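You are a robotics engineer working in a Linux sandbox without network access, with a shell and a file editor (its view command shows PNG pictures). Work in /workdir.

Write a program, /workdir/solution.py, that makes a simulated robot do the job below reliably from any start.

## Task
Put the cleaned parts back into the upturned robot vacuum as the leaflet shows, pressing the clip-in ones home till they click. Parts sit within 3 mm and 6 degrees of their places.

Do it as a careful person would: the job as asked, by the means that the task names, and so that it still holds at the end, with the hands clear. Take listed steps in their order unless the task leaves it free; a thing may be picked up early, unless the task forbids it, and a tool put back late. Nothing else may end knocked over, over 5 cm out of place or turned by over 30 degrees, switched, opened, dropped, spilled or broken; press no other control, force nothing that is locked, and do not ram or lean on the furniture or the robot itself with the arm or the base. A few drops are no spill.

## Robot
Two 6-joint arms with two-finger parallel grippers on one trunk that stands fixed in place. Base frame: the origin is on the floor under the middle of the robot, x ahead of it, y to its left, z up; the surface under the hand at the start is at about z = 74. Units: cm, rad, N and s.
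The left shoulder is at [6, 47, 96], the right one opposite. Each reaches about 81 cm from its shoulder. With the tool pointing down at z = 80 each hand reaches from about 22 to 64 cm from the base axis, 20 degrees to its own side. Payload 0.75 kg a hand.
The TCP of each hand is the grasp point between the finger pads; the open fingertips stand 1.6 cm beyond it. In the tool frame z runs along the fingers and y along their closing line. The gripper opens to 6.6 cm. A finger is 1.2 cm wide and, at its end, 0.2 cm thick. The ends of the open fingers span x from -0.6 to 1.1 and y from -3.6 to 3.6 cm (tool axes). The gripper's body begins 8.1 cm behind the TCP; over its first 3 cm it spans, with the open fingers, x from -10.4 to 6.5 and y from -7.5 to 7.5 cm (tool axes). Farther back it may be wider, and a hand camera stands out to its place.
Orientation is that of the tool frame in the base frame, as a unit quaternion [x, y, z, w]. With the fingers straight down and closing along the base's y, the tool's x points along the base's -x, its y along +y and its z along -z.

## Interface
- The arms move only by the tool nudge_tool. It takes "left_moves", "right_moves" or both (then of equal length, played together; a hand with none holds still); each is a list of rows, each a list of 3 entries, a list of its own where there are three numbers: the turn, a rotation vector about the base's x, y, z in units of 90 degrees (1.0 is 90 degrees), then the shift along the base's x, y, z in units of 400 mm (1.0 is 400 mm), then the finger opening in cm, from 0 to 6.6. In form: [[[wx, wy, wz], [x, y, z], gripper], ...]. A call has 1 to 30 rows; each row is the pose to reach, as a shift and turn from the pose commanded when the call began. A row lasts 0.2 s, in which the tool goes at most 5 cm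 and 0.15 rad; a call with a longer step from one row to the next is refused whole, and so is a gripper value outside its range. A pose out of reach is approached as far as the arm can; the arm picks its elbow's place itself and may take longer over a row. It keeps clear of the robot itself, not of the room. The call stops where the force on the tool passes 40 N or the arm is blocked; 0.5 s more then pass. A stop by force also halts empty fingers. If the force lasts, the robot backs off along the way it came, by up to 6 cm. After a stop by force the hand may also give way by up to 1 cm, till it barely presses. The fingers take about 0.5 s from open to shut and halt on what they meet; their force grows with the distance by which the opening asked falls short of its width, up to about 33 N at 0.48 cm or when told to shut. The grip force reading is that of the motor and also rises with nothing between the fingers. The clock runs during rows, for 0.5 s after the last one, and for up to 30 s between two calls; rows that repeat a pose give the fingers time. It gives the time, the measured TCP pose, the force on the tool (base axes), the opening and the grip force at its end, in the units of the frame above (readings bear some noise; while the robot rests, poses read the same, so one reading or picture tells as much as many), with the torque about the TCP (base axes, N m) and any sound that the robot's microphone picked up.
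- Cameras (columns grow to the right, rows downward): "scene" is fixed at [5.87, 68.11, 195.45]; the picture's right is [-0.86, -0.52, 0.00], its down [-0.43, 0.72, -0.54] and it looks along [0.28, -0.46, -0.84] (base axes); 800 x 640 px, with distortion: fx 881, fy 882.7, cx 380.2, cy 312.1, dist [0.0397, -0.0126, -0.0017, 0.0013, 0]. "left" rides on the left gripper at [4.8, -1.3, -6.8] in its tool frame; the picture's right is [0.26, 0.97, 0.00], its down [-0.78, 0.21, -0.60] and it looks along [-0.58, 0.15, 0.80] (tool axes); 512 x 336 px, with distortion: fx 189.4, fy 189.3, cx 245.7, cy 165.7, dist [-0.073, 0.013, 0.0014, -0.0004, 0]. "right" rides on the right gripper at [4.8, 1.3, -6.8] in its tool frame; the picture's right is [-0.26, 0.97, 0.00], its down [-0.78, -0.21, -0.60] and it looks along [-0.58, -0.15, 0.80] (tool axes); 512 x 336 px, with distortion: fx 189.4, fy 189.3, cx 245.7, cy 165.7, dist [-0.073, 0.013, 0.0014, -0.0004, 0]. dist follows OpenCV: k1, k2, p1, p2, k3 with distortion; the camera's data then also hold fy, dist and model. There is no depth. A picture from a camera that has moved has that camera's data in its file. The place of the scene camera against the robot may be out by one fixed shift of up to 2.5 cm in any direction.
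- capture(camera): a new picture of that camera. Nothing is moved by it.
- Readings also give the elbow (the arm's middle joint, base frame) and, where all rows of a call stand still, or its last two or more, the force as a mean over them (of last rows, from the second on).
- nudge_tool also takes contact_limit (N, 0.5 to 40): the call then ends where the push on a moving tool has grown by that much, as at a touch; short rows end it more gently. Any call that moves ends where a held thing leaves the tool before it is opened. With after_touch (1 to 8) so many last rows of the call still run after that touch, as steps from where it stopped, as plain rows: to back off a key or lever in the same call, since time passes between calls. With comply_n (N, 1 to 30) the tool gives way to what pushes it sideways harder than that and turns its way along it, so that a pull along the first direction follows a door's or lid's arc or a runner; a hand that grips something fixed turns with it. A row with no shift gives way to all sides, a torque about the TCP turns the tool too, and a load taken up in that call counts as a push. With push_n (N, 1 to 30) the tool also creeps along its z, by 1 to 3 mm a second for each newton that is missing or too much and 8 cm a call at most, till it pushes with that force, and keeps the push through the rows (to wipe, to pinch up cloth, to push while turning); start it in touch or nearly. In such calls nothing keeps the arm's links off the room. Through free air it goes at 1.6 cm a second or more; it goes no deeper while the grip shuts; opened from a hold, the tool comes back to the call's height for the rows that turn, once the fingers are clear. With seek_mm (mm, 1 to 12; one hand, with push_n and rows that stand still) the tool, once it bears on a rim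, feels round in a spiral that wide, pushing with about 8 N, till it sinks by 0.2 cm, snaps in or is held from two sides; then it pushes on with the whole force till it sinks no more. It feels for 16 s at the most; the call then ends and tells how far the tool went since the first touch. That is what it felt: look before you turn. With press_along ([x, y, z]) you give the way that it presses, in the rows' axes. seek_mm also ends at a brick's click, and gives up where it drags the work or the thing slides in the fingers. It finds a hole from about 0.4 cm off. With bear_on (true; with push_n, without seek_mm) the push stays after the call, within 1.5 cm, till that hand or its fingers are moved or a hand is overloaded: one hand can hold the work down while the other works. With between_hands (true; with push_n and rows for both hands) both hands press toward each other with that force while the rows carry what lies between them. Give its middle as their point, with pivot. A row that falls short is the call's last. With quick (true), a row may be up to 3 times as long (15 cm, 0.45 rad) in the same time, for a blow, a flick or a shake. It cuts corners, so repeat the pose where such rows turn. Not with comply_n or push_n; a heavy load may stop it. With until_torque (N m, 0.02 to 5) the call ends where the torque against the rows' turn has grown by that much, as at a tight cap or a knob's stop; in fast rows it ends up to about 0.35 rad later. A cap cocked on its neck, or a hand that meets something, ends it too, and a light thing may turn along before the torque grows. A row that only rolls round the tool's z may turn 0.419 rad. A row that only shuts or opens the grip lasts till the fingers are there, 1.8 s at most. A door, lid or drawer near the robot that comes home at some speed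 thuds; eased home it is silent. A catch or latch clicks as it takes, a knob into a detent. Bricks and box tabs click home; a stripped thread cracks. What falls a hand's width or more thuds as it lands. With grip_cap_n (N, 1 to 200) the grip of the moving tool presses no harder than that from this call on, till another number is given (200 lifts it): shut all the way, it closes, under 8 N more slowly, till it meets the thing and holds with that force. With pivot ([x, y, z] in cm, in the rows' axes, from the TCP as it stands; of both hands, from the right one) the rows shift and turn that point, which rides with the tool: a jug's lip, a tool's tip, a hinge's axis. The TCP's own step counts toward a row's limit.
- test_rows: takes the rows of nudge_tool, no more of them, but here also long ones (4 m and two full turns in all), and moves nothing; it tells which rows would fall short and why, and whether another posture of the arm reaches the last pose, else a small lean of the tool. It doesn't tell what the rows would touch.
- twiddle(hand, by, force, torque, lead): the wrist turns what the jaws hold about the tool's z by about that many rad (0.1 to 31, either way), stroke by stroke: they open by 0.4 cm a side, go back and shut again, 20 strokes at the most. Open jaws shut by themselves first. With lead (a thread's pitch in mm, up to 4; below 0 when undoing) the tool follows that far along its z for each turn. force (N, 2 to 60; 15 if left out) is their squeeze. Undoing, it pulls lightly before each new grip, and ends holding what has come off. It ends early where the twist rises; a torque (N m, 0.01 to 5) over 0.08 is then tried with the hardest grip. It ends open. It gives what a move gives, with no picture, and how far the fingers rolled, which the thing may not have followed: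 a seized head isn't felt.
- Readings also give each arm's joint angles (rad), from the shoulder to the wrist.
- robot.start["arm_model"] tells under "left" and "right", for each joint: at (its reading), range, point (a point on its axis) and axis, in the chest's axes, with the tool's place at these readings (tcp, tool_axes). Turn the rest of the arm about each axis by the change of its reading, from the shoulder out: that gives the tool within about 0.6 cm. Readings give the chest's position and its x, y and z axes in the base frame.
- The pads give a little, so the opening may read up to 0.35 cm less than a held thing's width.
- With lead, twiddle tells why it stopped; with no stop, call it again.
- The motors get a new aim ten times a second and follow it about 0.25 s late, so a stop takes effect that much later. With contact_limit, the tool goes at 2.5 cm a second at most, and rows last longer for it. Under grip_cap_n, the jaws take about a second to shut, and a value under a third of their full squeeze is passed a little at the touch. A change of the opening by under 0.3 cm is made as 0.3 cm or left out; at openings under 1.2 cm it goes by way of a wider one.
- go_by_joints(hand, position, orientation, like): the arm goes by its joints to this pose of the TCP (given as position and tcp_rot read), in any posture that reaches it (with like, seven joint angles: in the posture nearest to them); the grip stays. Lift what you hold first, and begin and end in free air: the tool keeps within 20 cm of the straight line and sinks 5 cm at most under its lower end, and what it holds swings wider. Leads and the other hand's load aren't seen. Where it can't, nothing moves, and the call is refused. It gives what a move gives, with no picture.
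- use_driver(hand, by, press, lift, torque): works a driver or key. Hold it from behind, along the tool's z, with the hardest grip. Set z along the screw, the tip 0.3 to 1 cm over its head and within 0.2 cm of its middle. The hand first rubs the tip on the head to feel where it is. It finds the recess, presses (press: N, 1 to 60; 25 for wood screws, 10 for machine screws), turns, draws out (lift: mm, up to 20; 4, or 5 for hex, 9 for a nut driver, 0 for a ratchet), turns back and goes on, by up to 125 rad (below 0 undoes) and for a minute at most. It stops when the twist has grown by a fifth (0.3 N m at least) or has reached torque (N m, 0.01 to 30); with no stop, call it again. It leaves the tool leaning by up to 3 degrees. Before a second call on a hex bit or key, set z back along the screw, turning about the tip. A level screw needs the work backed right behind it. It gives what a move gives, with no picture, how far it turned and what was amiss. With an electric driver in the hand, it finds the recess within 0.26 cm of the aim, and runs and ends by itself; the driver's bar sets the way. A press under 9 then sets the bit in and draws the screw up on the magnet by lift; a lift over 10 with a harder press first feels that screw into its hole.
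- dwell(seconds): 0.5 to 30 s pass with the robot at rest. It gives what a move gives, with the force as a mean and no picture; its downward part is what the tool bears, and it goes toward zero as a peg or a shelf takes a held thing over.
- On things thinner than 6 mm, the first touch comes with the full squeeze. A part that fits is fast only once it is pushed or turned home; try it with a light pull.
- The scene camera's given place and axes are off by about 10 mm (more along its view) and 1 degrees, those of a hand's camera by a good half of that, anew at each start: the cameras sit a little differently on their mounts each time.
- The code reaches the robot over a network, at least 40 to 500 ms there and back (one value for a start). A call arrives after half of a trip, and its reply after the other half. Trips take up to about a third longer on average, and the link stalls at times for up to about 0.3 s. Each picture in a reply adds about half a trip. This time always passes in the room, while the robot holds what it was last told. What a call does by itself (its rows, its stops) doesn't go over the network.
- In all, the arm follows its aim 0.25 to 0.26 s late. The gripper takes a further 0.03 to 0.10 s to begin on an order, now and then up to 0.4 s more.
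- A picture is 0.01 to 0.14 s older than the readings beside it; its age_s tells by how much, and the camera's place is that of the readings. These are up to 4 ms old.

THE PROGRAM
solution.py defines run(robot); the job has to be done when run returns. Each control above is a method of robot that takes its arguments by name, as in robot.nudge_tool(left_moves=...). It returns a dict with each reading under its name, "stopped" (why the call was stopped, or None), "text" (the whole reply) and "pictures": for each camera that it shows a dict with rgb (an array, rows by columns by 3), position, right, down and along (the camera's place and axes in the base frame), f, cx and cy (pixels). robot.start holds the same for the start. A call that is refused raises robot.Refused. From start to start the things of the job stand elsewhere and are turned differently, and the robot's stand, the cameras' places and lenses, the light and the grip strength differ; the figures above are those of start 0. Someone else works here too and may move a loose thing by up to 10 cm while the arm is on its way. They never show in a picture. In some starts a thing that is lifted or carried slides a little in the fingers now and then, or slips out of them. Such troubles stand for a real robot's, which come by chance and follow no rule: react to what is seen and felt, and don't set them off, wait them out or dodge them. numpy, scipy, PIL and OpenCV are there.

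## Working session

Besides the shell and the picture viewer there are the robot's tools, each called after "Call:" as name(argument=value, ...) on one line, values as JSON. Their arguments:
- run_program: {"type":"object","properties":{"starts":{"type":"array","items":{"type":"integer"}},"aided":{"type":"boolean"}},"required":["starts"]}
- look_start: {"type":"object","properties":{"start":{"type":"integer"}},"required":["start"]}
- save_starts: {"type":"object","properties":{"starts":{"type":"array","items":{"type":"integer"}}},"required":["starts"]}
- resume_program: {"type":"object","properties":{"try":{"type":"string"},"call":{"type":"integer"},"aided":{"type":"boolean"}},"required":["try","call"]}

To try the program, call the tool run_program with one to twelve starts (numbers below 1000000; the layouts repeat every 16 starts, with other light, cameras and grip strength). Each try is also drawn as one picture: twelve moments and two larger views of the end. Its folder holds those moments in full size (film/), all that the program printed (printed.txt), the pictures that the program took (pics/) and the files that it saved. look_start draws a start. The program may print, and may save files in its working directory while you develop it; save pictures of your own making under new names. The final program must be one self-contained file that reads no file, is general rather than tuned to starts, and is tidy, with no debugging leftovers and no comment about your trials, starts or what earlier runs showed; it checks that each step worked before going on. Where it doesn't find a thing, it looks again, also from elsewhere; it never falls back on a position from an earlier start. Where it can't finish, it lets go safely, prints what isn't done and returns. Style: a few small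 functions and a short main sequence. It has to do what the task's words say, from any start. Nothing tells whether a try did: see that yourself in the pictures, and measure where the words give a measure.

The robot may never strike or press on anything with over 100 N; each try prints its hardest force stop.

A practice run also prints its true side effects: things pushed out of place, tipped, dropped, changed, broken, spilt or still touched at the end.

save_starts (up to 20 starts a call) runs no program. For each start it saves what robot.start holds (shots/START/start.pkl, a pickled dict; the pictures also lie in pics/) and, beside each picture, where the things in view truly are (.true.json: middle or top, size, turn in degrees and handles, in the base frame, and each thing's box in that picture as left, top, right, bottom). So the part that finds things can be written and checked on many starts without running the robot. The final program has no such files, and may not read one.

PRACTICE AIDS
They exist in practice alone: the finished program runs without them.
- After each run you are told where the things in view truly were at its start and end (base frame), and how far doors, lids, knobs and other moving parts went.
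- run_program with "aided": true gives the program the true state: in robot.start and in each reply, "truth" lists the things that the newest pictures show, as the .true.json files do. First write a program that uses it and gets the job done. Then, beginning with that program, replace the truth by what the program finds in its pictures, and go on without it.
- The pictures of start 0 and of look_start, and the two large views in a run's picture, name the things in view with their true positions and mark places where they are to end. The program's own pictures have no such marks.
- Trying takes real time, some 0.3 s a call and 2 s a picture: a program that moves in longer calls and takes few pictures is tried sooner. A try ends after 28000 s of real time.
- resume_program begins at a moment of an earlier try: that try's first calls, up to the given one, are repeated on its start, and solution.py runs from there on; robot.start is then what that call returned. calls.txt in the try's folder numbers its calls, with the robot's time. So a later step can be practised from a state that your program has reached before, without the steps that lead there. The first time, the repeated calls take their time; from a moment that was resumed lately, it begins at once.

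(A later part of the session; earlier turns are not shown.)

Call:
run_program(starts=[1,4,6,8,3,7], aided=true)

```text
start 1: the program ran to its end; ended at 2062 s after 1423 calls; force stops 0; side effects: none; picture: runs/016_start1/film.png
truly, at the start (base frame, cm): robot vacuum middle [46.2, -8.4, 77.9], turned -89.0 degrees; battery pack middle [41.3, 14.5, 75.0], turned -124.0 degrees; brush roller middle [28.1, -36.5, 75.4], turned 105.0 degrees; brush roller middle [34.8, -33.7, 75.4], turned -86.0 degrees; foam filter middle [35.3, -52.6, 74.6], turned 18.0 degrees; pleated filter middle [47.0, -52.6, 74.7], turned -41.0 degrees; battery cover middle [32.7, 38.8, 74.5], turned 10.0 degrees; drive wheel unit middle [42.0, 25.1, 75.6], turned -141.0 degrees; drive wheel unit middle [47.6, 38.8, 75.6], turned -31.0 degrees; swivel caster middle [32.8, 27.9, 75.7], turned -37.0 degrees; side brush middle [56.2, 17.3, 74.8], turned 81.0 degrees; side brush middle [56.1, 36.4, 74.8], turned 50.0 degrees; roller guard middle [43.9, -35.9, 75.2], turned -101.0 degrees; dust cassette middle [62.6, -32.1, 76.0], turned -157.0 degrees; cassette lid middle [57.5, -51.2, 74.5], turned 109.0 degrees; leaflet middle [74.0, 22.0, 87.3], turned -90.0 degrees
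truly, at the end (base frame, cm): robot vacuum middle [40.8, -11.2, 77.9], turned -103.0 degrees; brush roller middle [39.7, -10.9, 80.2], turned -103.0 degrees; brush roller middle [42.8, -11.7, 80.2], turned 77.0 degrees; battery cover middle [33.9, -9.7, 80.9], turned 77.0 degrees; drive wheel unit middle [42.0, 25.1, 75.6], turned -141.0 degrees; drive wheel unit middle [47.6, 38.8, 75.6], turned -31.0 degrees; swivel caster middle [28.6, -8.2, 81.8], turned 78.0 degrees; side brush middle [56.2, 17.3, 74.8], turned 81.0 degrees; side brush middle [56.1, 36.4, 74.8], turned 50.0 degrees; roller guard middle [41.3, -11.3, 81.5], turned 77.0 degrees; dust cassette middle [49.9, -13.2, 79.4], turned -103.0 degrees; cassette lid middle [49.9, -13.2, 81.5], turned 77.0 degrees
['swivel caster']

start 4: the program ran to its end; ended at 865 s after 499 calls; force stops 0; side effects: none; picture: runs/016_start4/film.png
truly, at the start (base frame, cm): robot vacuum middle [51.6, -6.6, 77.9], turned -91.0 degrees; battery pack middle [43.9, 37.4, 75.0], turned 65.0 degrees; brush roller middle [31.8, -25.3, 75.4], turned 85.0 degrees; brush roller middle [43.9, -51.4, 75.4], turned -175.0 degrees; foam filter middle [33.7, -41.1, 74.6], turned 162.0 degrees; pleated filter middle [36.5, -58.2, 74.7], turned -156.0 degrees; battery cover middle [62.6, 29.0, 74.5], turned -150.0 degrees; drive wheel unit middle [51.4, 18.5, 75.6], turned -163.0 degrees; drive wheel unit middle [38.4, 22.1, 75.6], turned 79.0 degrees; swivel caster middle [35.4, 38.9, 75.7], turned 8.0 degrees; side brush middle [60.8, 18.4, 74.8], turned -49.0 degrees; side brush middle [51.6, 37.4, 74.8], turned 86.0 degrees; roller guard middle [44.6, -34.7, 75.2], turned -101.0 degrees;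 dust cassette middle [76.5, -26.5, 76.0], turned -19.0 degrees; cassette lid middle [64.1, -50.5, 74.5], turned -32.0 degrees
truly, at the end (base frame, cm): robot vacuum middle [49.6, -9.1, 77.9], turned -100.0 degrees; brush roller middle [48.4, -8.9, 80.2], turned -100.0 degrees; brush roller middle [51.6, -9.6, 80.2], turned 80.0 degrees; foam filter middle [33.7, -41.1, 74.6], turned 162.0 degrees; pleated filter middle [36.5, -58.2, 74.7], turned -156.0 degrees; battery cover middle [42.7, -7.9, 80.9], turned 79.0 degrees; drive wheel unit middle [51.4, 18.5, 75.6], turned -163.0 degrees; drive wheel unit middle [38.4, 22.1, 75.6], turned 79.0 degrees; swivel caster middle [35.4, 38.9, 75.7], turned 8.0 degrees; side brush middle [60.8, 18.4, 74.8], turned -49.0 degrees; side brush middle [51.6, 37.4, 74.8], turned 86.0 degrees; roller guard middle [50.0, -9.2, 81.5], turned 80.0 degrees; dust cassette middle [70.3, -28.4, 76.0], turned -54.0 degrees; cassette lid middle [64.1, -50.5, 74.5], turned -32.0 degrees
['dust cassette']

start 6: the program ran to its end; ended at 2007 s after 1457 calls; force stops 0; side effects: none; picture: runs/016_start6/film.png
truly, at the start (base frame, cm): robot vacuum middle [39.0, 3.4, 77.9], turned -84.0 degrees; battery pack middle [23.6, 41.4, 75.0], turned 85.0 degrees; brush roller middle [23.8, -23.5, 75.4], turned -99.0 degrees; brush roller middle [31.1, -24.2, 75.4], turned -96.0 degrees; foam filter middle [38.7, -43.6, 74.6], turned -73.0 degrees; pleated filter middle [24.0, -37.6, 74.7], turned -5.0 degrees; battery cover middle [49.8, 48.8, 74.5], turned 30.0 degrees; drive wheel unit middle [26.1, 29.1, 75.6], turned -159.0 degrees; drive wheel unit middle [36.4, 27.1, 76.7], turned -62.0 degrees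; swivel caster middle [36.5, 36.1, 75.7], turned 13.0 degrees; side brush middle [46.7, 32.6, 74.8], turned -138.0 degrees; side brush middle [56.1, 34.0, 74.8], turned 92.0 degrees; roller guard middle [39.7, -26.6, 75.2], turned -85.0 degrees; dust cassette middle [64.7, -14.1, 76.0], turned 39.0 degrees; cassette lid middle [68.3, -28.3, 74.5], turned 77.0 degrees; leaflet middle [69.5, 31.4, 87.3], turned -90.0 degrees
truly, at the end (base frame, cm): robot vacuum middle [39.0, 3.4, 77.9], turned -84.0 degrees; brush roller middle [37.9, 3.2, 80.2], turned -84.0 degrees; brush roller middle [41.0, 3.6, 80.2], turned 96.0 degrees; battery cover middle [32.0, 2.6, 80.9], turned -84.0 degrees; drive wheel unit middle [40.7, -7.8, 80.7], turned 96.0 degrees; drive wheel unit middle [38.2, 14.7, 80.8], turned 97.0 degrees; swivel caster middle [26.6, 2.0, 81.3], turned 97.0 degrees; side brush middle [30.4, -6.6, 81.9], turned -82.0 degrees; side brush middle [28.4, 11.3, 81.9], turned 103.0 degrees; roller guard middle [39.5, 3.4, 81.5], turned 96.0 degrees; dust cassette middle [48.2, 4.4, 79.4], turned -84.0 degrees; cassette lid middle [48.2, 4.4, 81.3], turned 96.0 degrees; leaflet middle [69.5, 31.4, 87.3], turned -90.0 degrees
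[]

start 8: the program ran to its end; ended at 876 s after 552 calls; force stops 0; side effects: none; picture: runs/016_start8/film.png
truly, at the start (base frame, cm): robot vacuum middle [37.7, -6.6, 77.9], turned -88.0 degrees; battery pack middle [31.3, 15.5, 75.0], turned 50.0 degrees; brush roller middle [31.9, -26.3, 75.4], turned 5.0 degrees; brush roller middle [67.1, -25.9, 75.4], turned 94.0 degrees; foam filter middle [43.7, -27.1, 74.6], turned -96.0 degrees; pleated filter middle [35.3, -56.3, 74.7], turned -97.0 degrees; battery cover middle [38.1, 43.3, 74.5], turned 84.0 degrees; drive wheel unit middle [26.4, 39.6, 75.6], turned -101.0 degrees; drive wheel unit middle [43.1, 18.3, 75.6], turned -91.0 degrees; swivel caster middle [34.5, 28.3, 75.7], turned -134.0 degrees; side brush middle [52.6, 26.2, 74.8], turned 63.0 degrees; side brush middle [52.6, 37.4, 74.8], turned -107.0 degrees; roller guard middle [28.9, -39.3, 75.2], turned 170.0 degrees; dust cassette middle [52.0, -34.3, 76.0], turned -94.0 degrees; cassette lid middle [51.0, -46.7, 74.5], turned -171.0 degrees; leaflet middle [68.6, 24.1, 87.3], turned -91.0 degrees
truly, at the end (base frame, cm): robot vacuum middle [37.6, -6.7, 77.9], turned -89.0 degrees; brush roller middle [36.4, -6.8, 80.2], turned 92.0 degrees; brush roller middle [39.8, -6.6, 80.2], turned 91.0 degrees; foam filter middle [46.9, -9.6, 78.5], turned -89.0 degrees; pleated filter middle [35.3, -56.3, 74.7], turned -97.0 degrees; battery cover middle [30.6, -6.9, 80.9], turned -89.0 degrees; drive wheel unit middle [26.4, 39.6, 75.6], turned -101.0 degrees; drive wheel unit middle [43.1, 18.3, 75.6], turned -91.0 degrees; swivel caster middle [34.5, 28.3, 75.7], turned -134.0 degrees; side brush middle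 [52.6, 26.2, 74.8], turned 63.0 degrees; side brush middle [52.6, 37.4, 74.8], turned -107.0 degrees; roller guard middle [38.1, -6.7, 81.5], turned -89.0 degrees; dust cassette middle [46.9, -6.5, 79.4], turned -89.0 degrees; cassette lid middle [51.0, -46.7, 74.5], turned -171.0 degrees
['foam filter']

start 3: the program ran to its end; ended at 2709 s after 1794 calls; force stops 0; side effects: none; picture: runs/016_start3/film.png
truly, at the start (base frame, cm): robot vacuum middle [40.8, -12.5, 77.9], turned -90.0 degrees; battery pack middle [29.5, 9.7, 75.0], turned -57.0 degrees; brush roller middle [23.2, -37.3, 75.4], turned 95.0 degrees; brush roller middle [29.6, -42.2, 75.4], turned -91.0 degrees; foam filter middle [23.6, -49.1, 74.6], turned 78.0 degrees; pleated filter middle [26.7, -60.6, 74.7], turned -123.0 degrees; battery cover middle [39.5, 38.1, 74.5], turned 119.0 degrees; drive wheel unit middle [40.3, 13.3, 75.6], turned 126.0 degrees; drive wheel unit middle [26.3, 22.4, 75.6], turned -131.0 degrees; swivel caster middle [22.0, 7.4, 75.7], turned -42.0 degrees; side brush middle [51.4, 9.1, 74.8], turned -61.0 degrees; side brush middle [53.4, 26.9, 74.8], turned 80.0 degrees; roller guard middle [42.7, -43.7, 75.2], turned -98.0 degrees; dust cassette middle [57.3, -43.4, 76.0], turned 150.0 degrees; cassette lid middle [46.4, -60.3, 74.5], turned -31.0 degrees; leaflet middle [69.8, 17.1, 87.3], turned -89.0 degrees
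truly, at the end (base frame, cm): robot vacuum middle [38.4, -12.1, 77.9], turned -86.0 degrees; brush roller middle [37.3, -12.1, 80.2], turned -86.0 degrees; brush roller middle [40.5, -11.9, 80.2], turned 94.0 degrees; battery cover middle [31.4, -12.5, 80.9], turned -85.0 degrees; drive wheel unit middle [39.9, 21.2, 75.6], turned -137.0 degrees; drive wheel unit middle [24.9, 8.2, 76.7], turned 31.0 degrees; swivel caster middle [26.0, -12.9, 81.3], turned 94.0 degrees; side brush middle [29.4, -21.7, 81.9], turned -91.0 degrees; side brush middle [28.2, -3.7, 81.9], turned 94.0 degrees; roller guard middle [38.9, -12.0, 81.5], turned 94.0 degrees; dust cassette middle [47.7, -11.5, 79.4], turned -87.0 degrees; cassette lid middle [47.7, -11.5, 81.3], turned 94.0 degrees
['battery pack', 'wheel unit', 'wheel unit']

start 7: the program ran to its end; ended at 2498 s after 1943 calls; force stops 5, the hardest at 46 N; side effects: none; picture: runs/016_start7/film.png
truly, at the start (base frame, cm): robot vacuum middle [45.1, -7.0, 77.9], turned -90.0 degrees; battery pack middle [52.4, 26.0, 75.0], turned 15.0 degrees; brush roller middle [28.9, -37.0, 75.4], turned 90.0 degrees; brush roller middle [34.5, -33.5, 75.4], turned -95.0 degrees; foam filter middle [44.7, -53.7, 74.6], turned 50.0 degrees; pleated filter middle [55.2, -54.0, 74.7], turned 168.0 degrees; battery cover middle [42.0, 40.6, 74.5], turned 10.0 degrees; drive wheel unit middle [40.5, 13.2, 76.7], turned -64.0 degrees; drive wheel unit middle [42.5, 22.2, 75.6], turned -1.0 degrees; swivel caster middle [34.6, 29.9, 75.7], turned -131.0 degrees; side brush middle [55.1, 18.3, 74.8], turned -22.0 degrees; side brush middle [52.7, 37.3, 74.8], turned 51.0 degrees; roller guard middle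 [46.2, -39.0, 75.2], turned -98.0 degrees; dust cassette middle [69.7, -24.8, 76.0], turned -68.0 degrees; cassette lid middle [68.5, -47.2, 74.5], turned -62.0 degrees; leaflet middle [73.3, 18.8, 87.3], turned -94.0 degrees
truly, at the end (base frame, cm): robot vacuum middle [47.4, -8.9, 77.9], turned -82.0 degrees; brush roller middle [46.3, -9.0, 81.5], turned -82.0 degrees; brush roller middle [49.6, -8.6, 80.2], turned 98.0 degrees; pleated filter middle [57.0, -10.6, 79.8], turned 98.0 degrees; battery cover middle [40.5, -9.9, 80.9], turned 98.0 degrees; drive wheel unit middle [46.3, 2.4, 80.7], turned -82.0 degrees; drive wheel unit middle [49.5, -20.0, 80.7], turned -82.0 degrees; side brush middle [39.2, -19.2, 81.9], turned 98.0 degrees; side brush middle [52.7, 37.3, 74.8], turned 51.0 degrees; roller guard middle [49.0, -33.1, 75.2], turned -87.0 degrees; dust cassette middle [56.6, -7.5, 79.4], turned -82.0 degrees; cassette lid middle [58.1, -11.1, 81.9], turned 86.0 degrees
['red roller', 'roller guard', 'cassette lid']
```

```bash
cd /workdir; cat dev/sm.sh; dev/sm.sh 016_start1 | cut -c1-260 | tail -70
```

```text
#!/bin/bash
# sm.sh RUN : one-line-per-event summary
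grep -v "lean n1\|approach n\|lower n\|check n\|find_deck_again\|^  \|^Traceback" /workdir/runs/$1/trace.txt | sed 's/choose_route n0/>/; s/take_stock n0//; s/TRUE deck xy/T/' | uniq -f1 | awk -v a=${2:-0} -v b=${3:-999999} '{ if ($1 ~ /^\[/) n=substr($1,2)+0; if (n>=a && n<=b) print}' | cut -c1-130
[52] deck [46.21 -8.24 81.06] -89.10323156214695
[97] > battery pack left w3.8 tilt 25/25 turn 180 from [41. 15.] to [39. -8.]
[145] press n15 HOME clicked False
[149] > battery cover left w5.0 tilt 25/25 turn 180 from [33. 39.] to [39. -8.]
[220] HEARD snap F [-3.  -2.2 17.3]
[222] press n20 HOME clicked True
[224] > green roller right w2.6 tilt -5/-5 turn 0 from [ 35. -34.] to [48. -8.]
[273] press n13 HOME clicked False
[276] > red roller right w2.6 tilt -10/-10 turn 0 from [ 28. -36.] to [45. -8.]
[327] press n14 HOME clicked False
[330] > roller guard right w0.8 tilt 1/0 turn 0 from [ 44. -36.] to [47. -8.]
[385] HEARD snap F [ 1.8  1.9 23.8]
[387] press n22 HOME clicked True
[390] > dust cassette right w5.6 tilt -16/-15 turn 0 from [ 63. -32.] to [55. -8.]
[455] HEARD snap F [-0.4 -0.1 20.8]
[457] press n27 HOME clicked True
[460] > foam filter right w5.2 tilt 21/20 turn 0 from [ 35. -52.] to [ 56. -11.]
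[630] press n23 HOME clicked False
[633] > pleated filter right w4.6 tilt 13/15 turn 180 from [ 47. -52.] to [ 54. -12.]
[712] press n13 HOME clicked False
[715] > cassette lid right w5.6 tilt -5/-5 turn 0 from [ 58. -51.] to [ 51. -10.]
[966] !! the cassette lid does not go into its place
[985] > cassette lid right w5.6 tilt -2/-1 turn 180 from [ 57. -51.] to [ 51. -12.]
[1208] !! the cassette lid does not go into its place
[1230] > cassette lid right w5.6 tilt 20/20 turn 180 from [ 57. -51.] to [ 50. -13.]
[1326] HEARD snap F [2.5 1.7 1. ]
[1340] press n12 HOME clicked True
[1344] > swivel caster left w3.1 tilt 15/15 turn 180 from [33. 28.] to [29. -8.]
[1407] lean n2 38.5 tip [28.47 -8.72 83.5 ] F [ 4.6 -8.7 5.9]
[1408] press n27 NOT HOME clicked False
[1411] lies_in_bay n3 False [-0.43 -0.43 0.64] [-12.0 22.7 2.7] T [ -0.2 -12.6] foot -1.5 yaw -179 tilt 23 vac [40.8, -11.2] -103.
[1411] !! the swivel caster lies askew
[1411] locate n0 swivel caster at [0.43 -11.97 -0.86] [34.8 18.3 -172.9] T [ -0.2 -12.6] foot -1.5 yaw -179 tilt 23
[1411] > swivel caster right w3.1 tilt -2/25 turn 0 from [29. -9.] to [29. -8.]
[1416] > swivel caster right w3.1 tilt 3/25 turn 0 from [29. -9.] to [29. -8.]
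[1418] > swivel caster right w3.1 tilt 4/-20 turn 180 from [28. -9.] to [29. -8.]
[1421] locate n0 swivel caster at [0.15 -12.32 -1.08] [29.4 10.0 -165.3] T [ -0.2 -12.6] foot -1.5 yaw -179 tilt 23
[1421] > NONE swivel caster at [28.75 -8.53 80.06]
[1421] !! no way was found to bring the swivel caster to its place
[1421] locate n0 swivel caster at [0.15 -12.32 -1.08] [29.4 10.0 -165.3] T [ -0.2 -12.6] foot -1.5 yaw -179 tilt 23
[1421] > NONE swivel caster at [28.75 -8.53 80.06]
[1421] !! no way was found to bring the swivel caster to its place
[1421] locate n0 swivel caster at [0.15 -12.32 -1.08] [29.4 10.0 -165.3] T [ -0.2 -12.6] foot -1.5 yaw -179 tilt 23
[1421] > NONE swivel caster at [28.75 -8.53 80.06]
[1421] !! no way was found to bring the swivel caster to its place
[1421] locate n0 swivel caster at [0.15 -12.32 -1.08] [29.4 10.0 -165.3] T [ -0.2 -12.6] foot -1.5 yaw -179 tilt 23
[1421] > NONE swivel caster at [28.75 -8.53 80.06]
[1421] !! no way was found to bring the swivel caster to its place
[1421] locate n0 swivel caster at [0.15 -12.32 -1.08] [29.4 10.0 -165.3] T [ -0.2 -12.6] foot -1.5 yaw -179 tilt 23
[1421] > NONE swivel caster at [28.75 -8.53 80.06]
[1421] !! no way was found to bring the swivel caster to its place
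[1421] STEP FAILED the swivel caster could not be brought to its place
[1423] END cpu 38.602311063 MB 290
```

View /workdir/runs/016_start1/film.png

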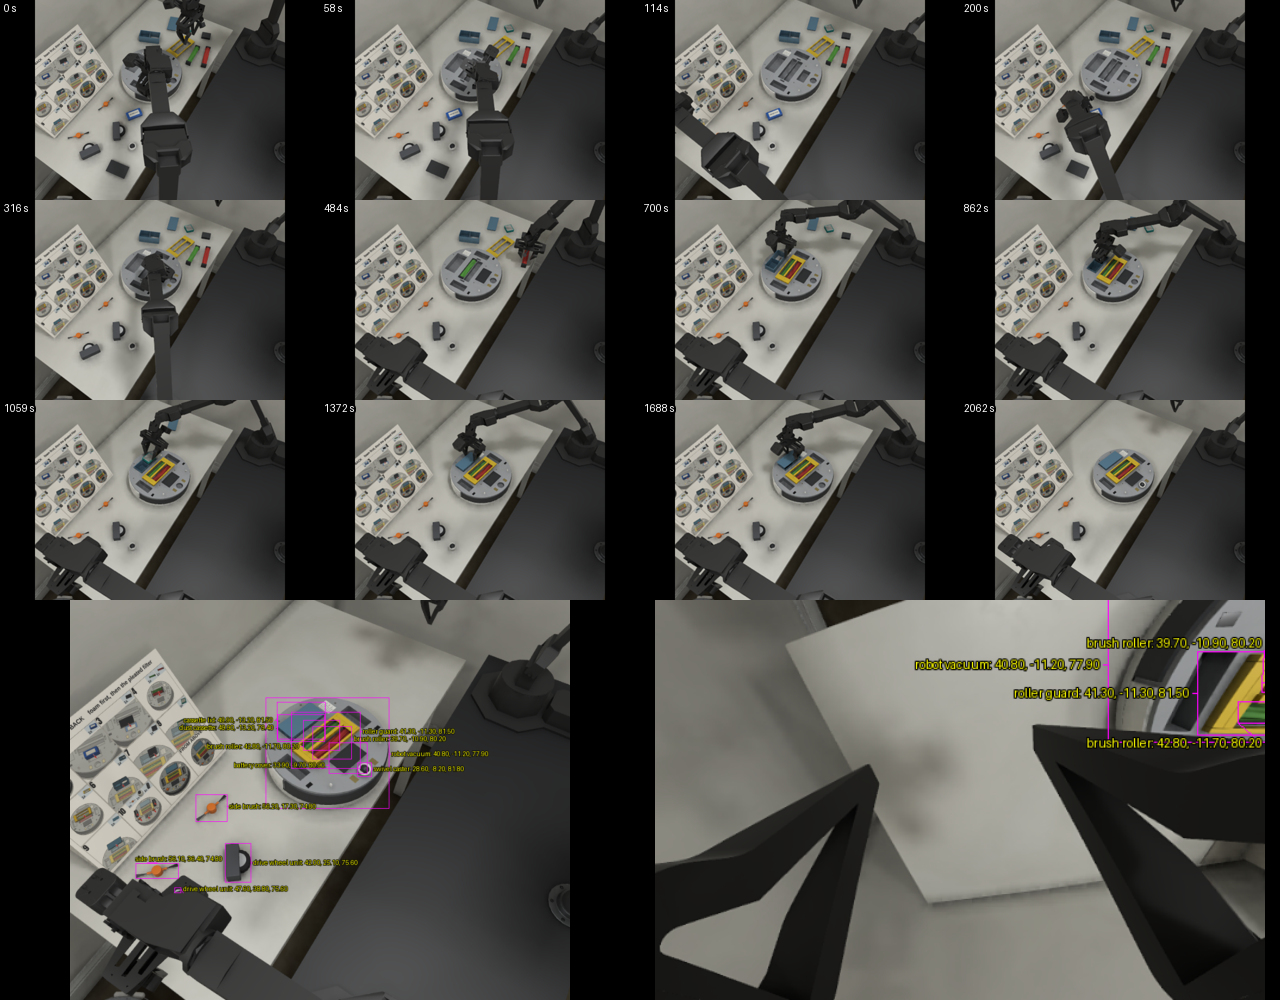

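```bash
cd /workdir; cat dev/pr.sh; dev/pr.sh 016_start1 455 720 | cut -c1-230
```

```text
#!/bin/bash
# pr.sh RUN [from [to]] : compact trace.txt
awk -v a=${2:-0} -v b=${3:-999999} '{n=substr($1,2)+0; if ($1 ~ /^\[/) m=n; if (m>=a && m<=b) print}' /workdir/runs/$1/trace.txt | grep -v "lean n1 -\|^  \|^Traceback" | sed 's/find_deck_again n0/deck/; s/TRUE deck xy/T/; s/check n[01]/chk/' | cut -c1-150
[455] HEARD snap F [-0.4 -0.1 20.8]
[456] lean n1 21.0 tip [55.91 -8.2 81.55] F [-2.8 -2.9 6.1]
[457] press n27 HOME clicked True
[460] choose_route n0 foam filter right w5.2 tilt 21/20 turn 0 from [ 35. -52.] to [ 56. -11.]
[469] approach n7 [-0.1 0.04 0.06] rot [-0. 0.4 -0.2]
[473] lower n4 above -0.04 off [-0.06 -0.02] rot [ 0.4 0.7 -0.3] F [-3. 1.3 3. ]
[476] chk q0.91 w3.43 held [0.05 -0.26 -0.04] [-0.8 -0.9 -0.4]
[480] chk q0.89 w3.24 held [0.21 -0.38 -0.29] [-0.6 8.8 -0.7]
[480] deck q0.60 a80 d [-0.04 0.02 -0.01] | rel [0.34 0.2 5.43] [6.9 -1.9 1.0] T [3.7 9. ] foot 1.0 yaw 0 tilt 7
[488] approach n8 [ 0.02 -0.05 -0.02] rot [ 0.2 0. -0.1]
[491] lower n3 above 0.05 off [ 0.18 -0.04] rot [ 0.6 -0.6 -0.2] F [7.7 5.4 2.5]
[492] chk q0.63 w3.27 held [0.21 -0.38 -0.29] [-0.6 8.8 -0.7]
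[492] deck q0.66 a74 d [ 0.05 -0.06 0.04] | rel [0.01 0.21 3.7] [0.7 0.8 -1.1] T [3.4 8.8] foot -1.7 yaw -1 tilt 30
[494] chk q0.86 w3.24 held [0.41 -0.4 -0.52] [-0.8 8.6 -1.6]
[494] deck q0.73 a143 d [ 0.01 0.02 -0.04] | rel [0.32 -0.25 5.62] [-0.8 -1.0 -0.5] T [3.7 8.2] foot -0.3 yaw -1 tilt 35
[504] approach n10 [ 0.06 0.05 -0.21] rot [-0.5 0.4 -0.2]
[509] lower n5 above 0.03 off [ 0.08 -0.09] rot [-0.4 -0.2 -0.2] F [11.6 6.9 1.8]
[510] chk q0.73 w3.24 held [0.72 -0.27 -0.93] [-0.2 15.5 -1.4]
[510] deck q0.67 a61 d [-0.04 -0.01 0.02] | rel [0.27 0.55 4.07] [7.0 0.5 -0.2] T [3.5 8.4] foot -2.7 yaw -1 tilt 50
[512] chk q0.85 w3.24 held [1.08 -0.16 -1.31] [0.2 13.3 -0.8]
[512] deck q0.75 a135 d [ 0.1 -0.08 -0.02] | rel [0.68 0.11 6.07] [3.3 -0.1 -0.6] T [3.9 7.7] foot -1.2 yaw -1 tilt 52
[544] approach n32 [-0.05 0.05 -0.04] rot [-1. 0.2 -0.7]
[547] lower n3 above 0.45 off [ 0.06 -0.02] rot [-0.5 -0.2 -0.6] F [3.7 5.7 5.2]
[548] chk q0.72 w3.24 held [0.59 -0.17 -1.39] [0.6 17.4 -0.1]
[548] deck q0.74 a112 d [ 0.02 -0.73 -0.03] | rel [-0.27 0.53 4.1] [4.6 -0.4 0.3] T [3.1 8.4] foot -3.3 yaw 1 tilt 73
[550] chk q0.86 w3.24 held [0.87 0.06 -0.48] [2.5 11.7 0.7]
[550] deck q0.76 a126 d [-0.04 -0.07 0.03] | rel [0.81 0.52 4.15] [-3.6 0.5 -0.4] T [4. 8.] foot -2.2 yaw 1 tilt 74
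[571] approach n21 [ 0.08 -0.02 0.12] rot [ 0.6 -0.3 0.1]
[578] lower n7 above 0.12 off [ 0.26 -0.15] rot [ 0.9 -1. -0.1] F [9.9 4.7 2.8]
[579] chk q0.35 w3.24 held [0.87 0.06 -0.48] [2.5 11.7 0.7]
[579] deck q0.78 a79 d [ 0.04 -0.1 0.04] | rel [0.19 0.25 3.59] [1.0 0.9 -0.1] T [3.3 7.9] foot -2.9 yaw 0 tilt 68
[581] chk q0.72 w3.24 held [0.89 0.32 -0.62] [3.1 13.6 2.4]
[581] deck q0.68 a108 d [-0.04 -0.32 0.03] | rel [1.37 -0.16 4.33] [0.3 0.1 -1.4] T [3.6 7.5] foot -2.2 yaw 2 tilt 71
[583] approach n2 [-0.84 1.45 2.72] rot [ 0.7 -0.6 1.1]
[590] lower n7 above 2.56 off [0.29 1.05] rot [ 1.5 -2. 0.9] F [ 1.5 1.2 11.3]
[591] chk q0.23 w3.27 held [0.89 0.32 -0.62] [3.1 13.6 2.4]
[591] deck q0.71 a151 d [ 0.33 -0.24 -0.08] | rel [-1.68 0.23 6.28] [2.0 1.0 2.1] T [1.3 7.5] foot -0.3 yaw 6 tilt 87
[593] chk q0.62 w3.24 held [0.22 0.35 0.1] [3.6 -6.6 2.9]
[593] deck q0.81 a138 d [-0. -0.04 0.01] | rel [-0.84 -1.74 6.56] [-20.4 -0.9 0.6] T [2.1 7. ] foot 0.9 yaw 3 tilt 87
[600] approach n7 [-0.03 -0.06 -0.18] rot [-0.6 0.8 0.3]
[603] lower n3 above 0.05 off [ 0.12 -0.16] rot [-0.1 0.2 -0.2] F [-0.2 -0.7 0.8]
[604] chk q0.44 w3.24 held [0.22 0.35 0.1] [3.6 -6.6 2.9]
[604] deck q0.76 a77 d [-0.05 -0. 0.01] | rel [0.24 0.04 3.41] [-0.2 -0.2 0.5] T [3.1 8.6] foot -2.5 yaw 1 tilt 67
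[622] approach n12 [ 0.2 -0.05 0.33] rot [ 1. -1.8 -1.4]
[629] lower n7 above 0.72 off [0.78 0.05] rot [ 1.3 -3. -1.8] F [ 8.1 1.2 11.1]
[630] press n23 HOME clicked False
[633] choose_route n0 pleated filter right w4.6 tilt 13/15 turn 180 from [ 47. -52.] to [ 54. -12.]
[642] approach n7 [ 0.02 -0.03 0.14] rot [ 0.4 0.5 -0.4]
[648] lower n6 above -0.02 off [ 0.09 -0.02] rot [ 0.3 0.7 -0.5] F [ 2.4 -1.1 -0.1]
[651] chk q1.20 w4.48 held [0.05 0.01 -0.07] [-0.7 0.2 -0.1]
[654] chk q1.14 w4.48 held [-0.05 0.01 0.46] [-0.3 -0.4 -0.2]
[654] deck q0.67 a74 d [ 0.58 -2.46 -0.35] | rel [-1.28 2.93 4.38] [-1.2 -2.9 5.3] T [ 1.7 12.3] foot 2.0 yaw 4 tilt 3
[661] approach n7 [0.02 0.04 0.12] rot [ 0.1 -0.2 -0.2]
[665] lower n4 above 0.42 off [0.03 0.02] rot [ 0.5 -0.3 0. ] F [2.2 2.3 4.7]
[666] chk q1.13 w4.48 held [-0.05 0.01 0.46] [-0.3 -0.4 -0.2]
[666] deck q0.73 a88 d [-0.01 0.04 0.34] | rel [0.01 0.02 2.5] [1.1 -0.2 -0.2] T [3. 9.4] foot 0.2 yaw -1 tilt 0
[668] chk q1.13 w4.48 held [-0.05 0.01 0.46] [-0.3 -0.4 -0.2]
[668] deck q0.69 a98 d [ 0.02 -0.07 0.06] | rel [0.72 -0.62 3.76] [-0.9 -2.2 0.4] T [3.7 8.8] foot 1.3 yaw 0 tilt 2
[692] approach n24 [-0.02 -0.02 0.05] rot [-0.8 1.7 0.3]
[695] lower n3 above 0.02 off [ 0.03 -0.17] rot [-0.9 1.3 0.1] F [-3.6 -2.1 1.8]
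[696] chk q1.15 w4.48 held [-0.05 0.01 0.46] [-0.3 -0.4 -0.2]
[696] deck q0.66 a99 d [ 0.03 0.04 -0.04] | rel [-0.0 0.04 2.02] [-1.2 -1.0 0.2] T [3.2 9.5] foot -0.5 yaw -1 tilt 3
[706] approach n6 [-0. 0. 0.09] rot [-0.7 0.6 0.5]
[711] lower n5 above 0.79 off [0.1 0.03] rot [-0.3 0.1 0.4] F [2. 1.9 2.7]
[712] press n13 HOME clicked False
[715] choose_route n0 cassette lid right w5.6 tilt -5/-5 turn 0 from [ 58. -51.] to [ 51. -10.]
```

```bash
cd /workdir; cat src/h_arm.py
```

```text
# ---------------------------------------------------------------- moving an arm

PLAY = np.radians([0.3, 0.6, 0.52, 0.15, 0.14, 0.2])    # friction lets a joint trail its command by about this much
STIFFNESS = np.array([43, 265, 227, 10, 50, 10]) * 100  # N cm for each radian
CRUISE = 87.5                                           # what a hand carries travels above this height
NOISE = np.random.default_rng(0).normal(size=(1500, 3))


class Arm:
    """One arm with its camera. Its tool pose is the true one: the readings with the joints' zero errors added."""

    def __init__(self, robot, side):
        self.robot, self.side, self.opening, self.clicks, self.parked = robot, side, WIDE, 0, False
        self.least_width = None     # while they hold a part, the fingers are at least this far apart
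        self.zero, self.mount = np.zeros(6), nominal_mount(side)
        self.play, self.slack, self.way = PLAY.copy(), np.zeros(6), np.zeros(6)
        self.whites = [table_white(robot.start["pictures"][side]["rgb"])]
        self.read(robot.start)

    @property
    def tool(self):
        return forward(self.side, self.q + self.zero)

    @property
    def aim(self):
        """The joint angles that are being commanded."""
        return self.q + self.slack

    def read(self, reply):
        self.counts = np.delete(reply[self.side + "_joint angles"], 2)
        self.q = inverse(self.side, pose(reply[self.side + "_position"], forward(self.side, self.counts)[:3, :3]), UPPER_ARM + FOREARM)
        self.stopped = reply.get("stopped")
        self.width, self.force = reply[self.side + "_gripper_width"], np.array(reply[self.side + "_ft_force"])

    def rows(self, begin, poses):
        return [[list(untwist(T @ inv(begin))[3:] / (np.pi / 2)), list((T - begin)[:3, 3] / 40), float(self.opening)] for T in poses]

    def send(self, poses, **options):
        """Command these poses, one a row. Tells whether all rows were run."""
        poses, self.parked = [forward(self.side, self.aim), *poses], False
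        for first in range(0, len(poses) - 1, 20):
            try:
                reply = self.robot.nudge_tool(**{self.side + "_moves": self.rows(poses[first], poses[first + 1:first + 21])}, **options)
            except self.robot.Refused as refusal:
                raise Trouble(f"a move was refused: {refusal}") from None
            self.read(reply)
            self.clicks += any(sound in str(reply.get("heard")) for sound in ("snap", "click"))
            if self.least_width is not None and (self.width < self.least_width or "left the tool" in str(self.stopped)):
                self.slack, self.least_width = np.zeros(6), None
                raise Trouble("a part is no longer in the fingers")
            if self.stopped or any("out of reach" in key for key in reply):
                self.slack = np.zeros(6)
                return False
        return True

    def nudge(self, end, rows, **options):
        """Change the command in a straight line, and keep track of where each joint's command lies within its play."""
        before, start, begin = self.counts, self.q, forward(self.side, self.aim)
        change = untwist(inv(begin) @ end)
        if not self.send([begin @ twist(change * min(1, k / rows)) for k in range(1, rows + 2)], **options):
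            return False
        moved = self.counts - before
        slack, sure, way = inverse(self.side, end, UPPER_ARM + FOREARM) - start - moved, np.abs(moved) > np.radians(0.13), np.sign(moved)
        turned = sure & (way == -self.way) & (np.abs(moved).max() < 0.04)
        self.play = np.clip(self.play + turned * 0.2 * (slack * way - self.play), 0.6 * PLAY, 1.6 * PLAY)
        stuck = np.abs(slack) > self.play + np.radians(0.08)
        self.slack = np.where(sure, way * self.play, np.clip(slack, -self.play, self.play) - stuck * np.sign(slack) * np.radians(0.06))
        self.way = np.where(sure, way, self.way)
        return True

    def follow(self, stops, pace=3.0):
        """Go through these true joint angles, taking up each joint's play where it starts or turns back."""
        here, slack, path = self.q + self.zero, self.slack, [self.aim]
        for stop in stops:
            slack = np.where(np.abs(stop - here) > np.radians(0.05), np.sign(stop - here) * self.play, slack)
            begin, end, here = path[-1], stop - self.zero + slack, stop
            poses = forward(self.side, np.linspace(begin, end, 9))
            far, turn = np.max([apart(a, b) for a, b in zip(poses, poses[1:])], axis=0) * 8
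            path += list(np.linspace(begin, end, 1 + int(np.ceil(max(far / pace, turn / (2.4 * pace), 1e-6))))[1:])
        if not self.send(forward(self.side, np.array(path[1:] + path[-1:]))):
            return False
        self.slack, self.way = slack, np.sign(slack)
        return True

    def slide(self, goal, pace=2.0):
        """Go to a pose nearby in a straight line."""
        begin = self.tool
        n = 1 + int(apart(begin, goal)[0] / pace)
        return self.follow([inverse(self.side, begin @ twist(untwist(inv(begin) @ goal) * k / n)) for k in range(1, n + 1)], pace)

    def path_to(self, goal, load):
        """Joint angles on the way up, over and down to a pose."""
        points = np.r_[finger_points(self.opening), BODY, load]

        def lifted(T):
            return raised(T, max(0, CRUISE - apply(T, points)[:, 2].min()))

        def upward(T):
            return [raised(T, h) for h in np.linspace(0, (lifted(T) - T)[2, 3], 5)]

        ends = inverse(self.side, np.array([lifted(self.tool), lifted(goal)]), 58)
        over = [lifted(T) for T in forward(self.side, np.linspace(*ends, 2 + int(np.abs(ends[1] - ends[0]).max() / 0.22)))]
        poses = upward(self.tool)[1:] + over[1:-1] + upward(goal)[::-1]
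        poses = [T for T, last in zip(poses, [self.tool] + poses) if sum(apart(T, last)) > 0.01]
        return [inverse(self.side, T, 58.3) for T in poses[:-1]] + [inverse(self.side, goal, 59.2)]

    def travel(self, goal, load=np.zeros((0, 3))):
        """Go to a pose over all that stands on the table. load holds points of what the hand carries, in the tool's frame."""
        for _ in range(3):
            far, turn = apart(self.tool, goal)
            if self.slide(goal) if far < 4 and turn < 12 else self.follow(self.path_to(goal, load)):
                return
            if self.stopped:
                break
        raise Trouble(f"the {self.side} arm was stopped on its way")

    def shift(self, by, rows=1, **options):
        """Shift the commanded pose without turning it."""
        return self.nudge(pose(by) @ forward(self.side, self.aim), rows, **options)

    def command_for(self, move, point, scale):
        """The commanded shift that, given the joints' play, moves a point of the tool by so much."""
        J = jacobian(self.side, self.q + self.zero)
        joints = np.linalg.inv(J)[:, :3]
        J[:3] += np.cross(J[3:].T, self.tool[:3, :3] @ point).T
        scale, best = np.r_[scale, np.radians([1.5, 1.5, 0.6])], np.asarray(move)
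        J, wanted = J / scale[:, None], np.r_[move, 0, 0, 0] / scale
        for spread in (0.5, 0.2, 0.06, 0.02):
            tries = np.r_[[best], best + spread * NOISE]
            pull = self.slack + tries @ joints.T
            slack = np.clip(pull, -self.play, self.play)
            doubt = 0.08 * (slack - self.slack) * (np.abs(slack) > 0.7 * self.play)
            cost = (((pull - slack) @ J.T - wanted) ** 2).sum(1) + doubt ** 2 @ (J ** 2).sum(0) + ((tries - move) ** 2).sum(1)
            best = tries[cost.argmin()]
        return best

    def steer(self, move, point):
        """Move a point of the tool a little by a plain shift, which the arm makes finely."""
        self.shift(self.command_for(move, point, np.array([0.045, 0.045, 0.1])))

    def approach(self, goal, points, within):
        """Bring these points of the tool's frame down to their places on a slant, so that no joint has to turn back.

        Commanded turns are coarse, so it may take a few goes till they are all within so far of their places."""
        slant, middle = Z + 0.3 * unit(np.cross(Z, goal[:3, 3] - SHOULDER[self.side])), np.mean(points, axis=0)

        def errors():
            return apply(goal, points) - apply(self.tool, points)

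        for slack in within * np.array([1, 1.15, 1.35, 1.7, 2.3, 9]):
            self.follow([inverse(self.side, pose(k * slant) @ goal) for k in (2.9, 2.3, 1.7)], 1.0)
            askew, free = errors() - errors().mean(0), self.force[2]
            if np.abs(askew[:, :2]).max() > 0.8 * slack or np.abs(askew[:, 2]).max() > 2.5 * slack:
                continue
            for _ in range(12):
                off = errors().mean(0)
                if self.force[2] > max(free, 2) + 6:
                    return
                if off[2] > 0.1 or (off[2] > -0.15 and np.abs(errors()[:, :2]).max() < slack):
                    break
                step = np.clip(-0.5 * off[2], 0.05, 0.4)
                self.steer(np.r_[off[:2] * min(1, 1.4 * step / max(-off[2], 0.01)), -step], middle)
            if np.abs(errors()[:, :2]).max() < slack:
                return

    def lower(self, goal, point=TIP * Z):
        """Lower a point of the tool to its place, or until something bears it. Tells how far above the place it is."""
        wound, free = 0.0, self.force[2]
        for _ in range(30):
            before = apply(self.tool, point)
            off = apply(goal, point) - before
            if off[2] > -0.06 or wound > 1.5 or (wound > 0.3 and self.force[2] > free + 3.5):
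                break
            step = np.clip(-0.7 * off[2], 0.12, 0.35)
            if wound < 0.3:
                self.steer(np.r_[np.clip(off[:2], -0.12, 0.12), -step], point)
            else:
                self.shift(-step * Z)
            sunk = (before - apply(self.tool, point))[2]
            wound = max(0.0, wound + step - sunk - 0.03) * (sunk < 0.8 * step)
            free += 0.4 * (self.force[2] - free) * (sunk > 0.6 * step)
        above = (apply(self.tool, point) - apply(goal, point))[2]
        if wound > 0.3:
            self.shift(min(wound, 0.6) * Z)
        return above

    def lean(self, force):
        """Change the command by as much as makes the soft joints push with this much more force."""
        J, begin = jacobian(self.side, self.q + self.zero), forward(self.side, self.aim)
        x = J @ (J[:3].T @ force / STIFFNESS)
        rows = 1 + int(np.linalg.norm(x[:3]) / 0.5 + np.linalg.norm(x[3:]) / 0.05)
        return self.nudge(pose(begin[:3, 3] + x[:3], twist(x)[:3, :3] @ begin[:3, :3]), rows)

    def grip(self, opening, rows=4, **options):
        self.opening = opening
        self.shift(np.zeros(3), rows - 1, **options)

    def look(self):
        data = self.robot.capture(camera=self.side)["pictures"][self.side]
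        self.whites.append(table_white(data["rgb"]))
        picture = Picture(data, np.percentile(self.whites[:25], 65, axis=0), self.tool @ self.mount)
        picture.blocks = [(finger_lumps(self.width), self.tool, 0.1)]
        return picture

    def facing(self, target, distance, roll=0, pitch=0, turn=0):
        """The tool pose that shows the target above the fingers, leaning against the arm's own plane."""
        way = np.asarray(target) - SHOULDER[self.side]
        T = spin(Z, np.degrees(np.arctan2(way[1], way[0]))) @ spin(X, roll) @ spin(Y, -pitch) @ DOWN @ spin(Z, turn)
        return pose(target - apply(T @ self.mount, distance * unit(np.array([0, -0.4, 1])))) @ T

    def park(self):
        if not self.parked:
            self.travel(pose((33, -48 * MIRROR[self.side], 99)) @ DOWN)
        self.parked = True
```

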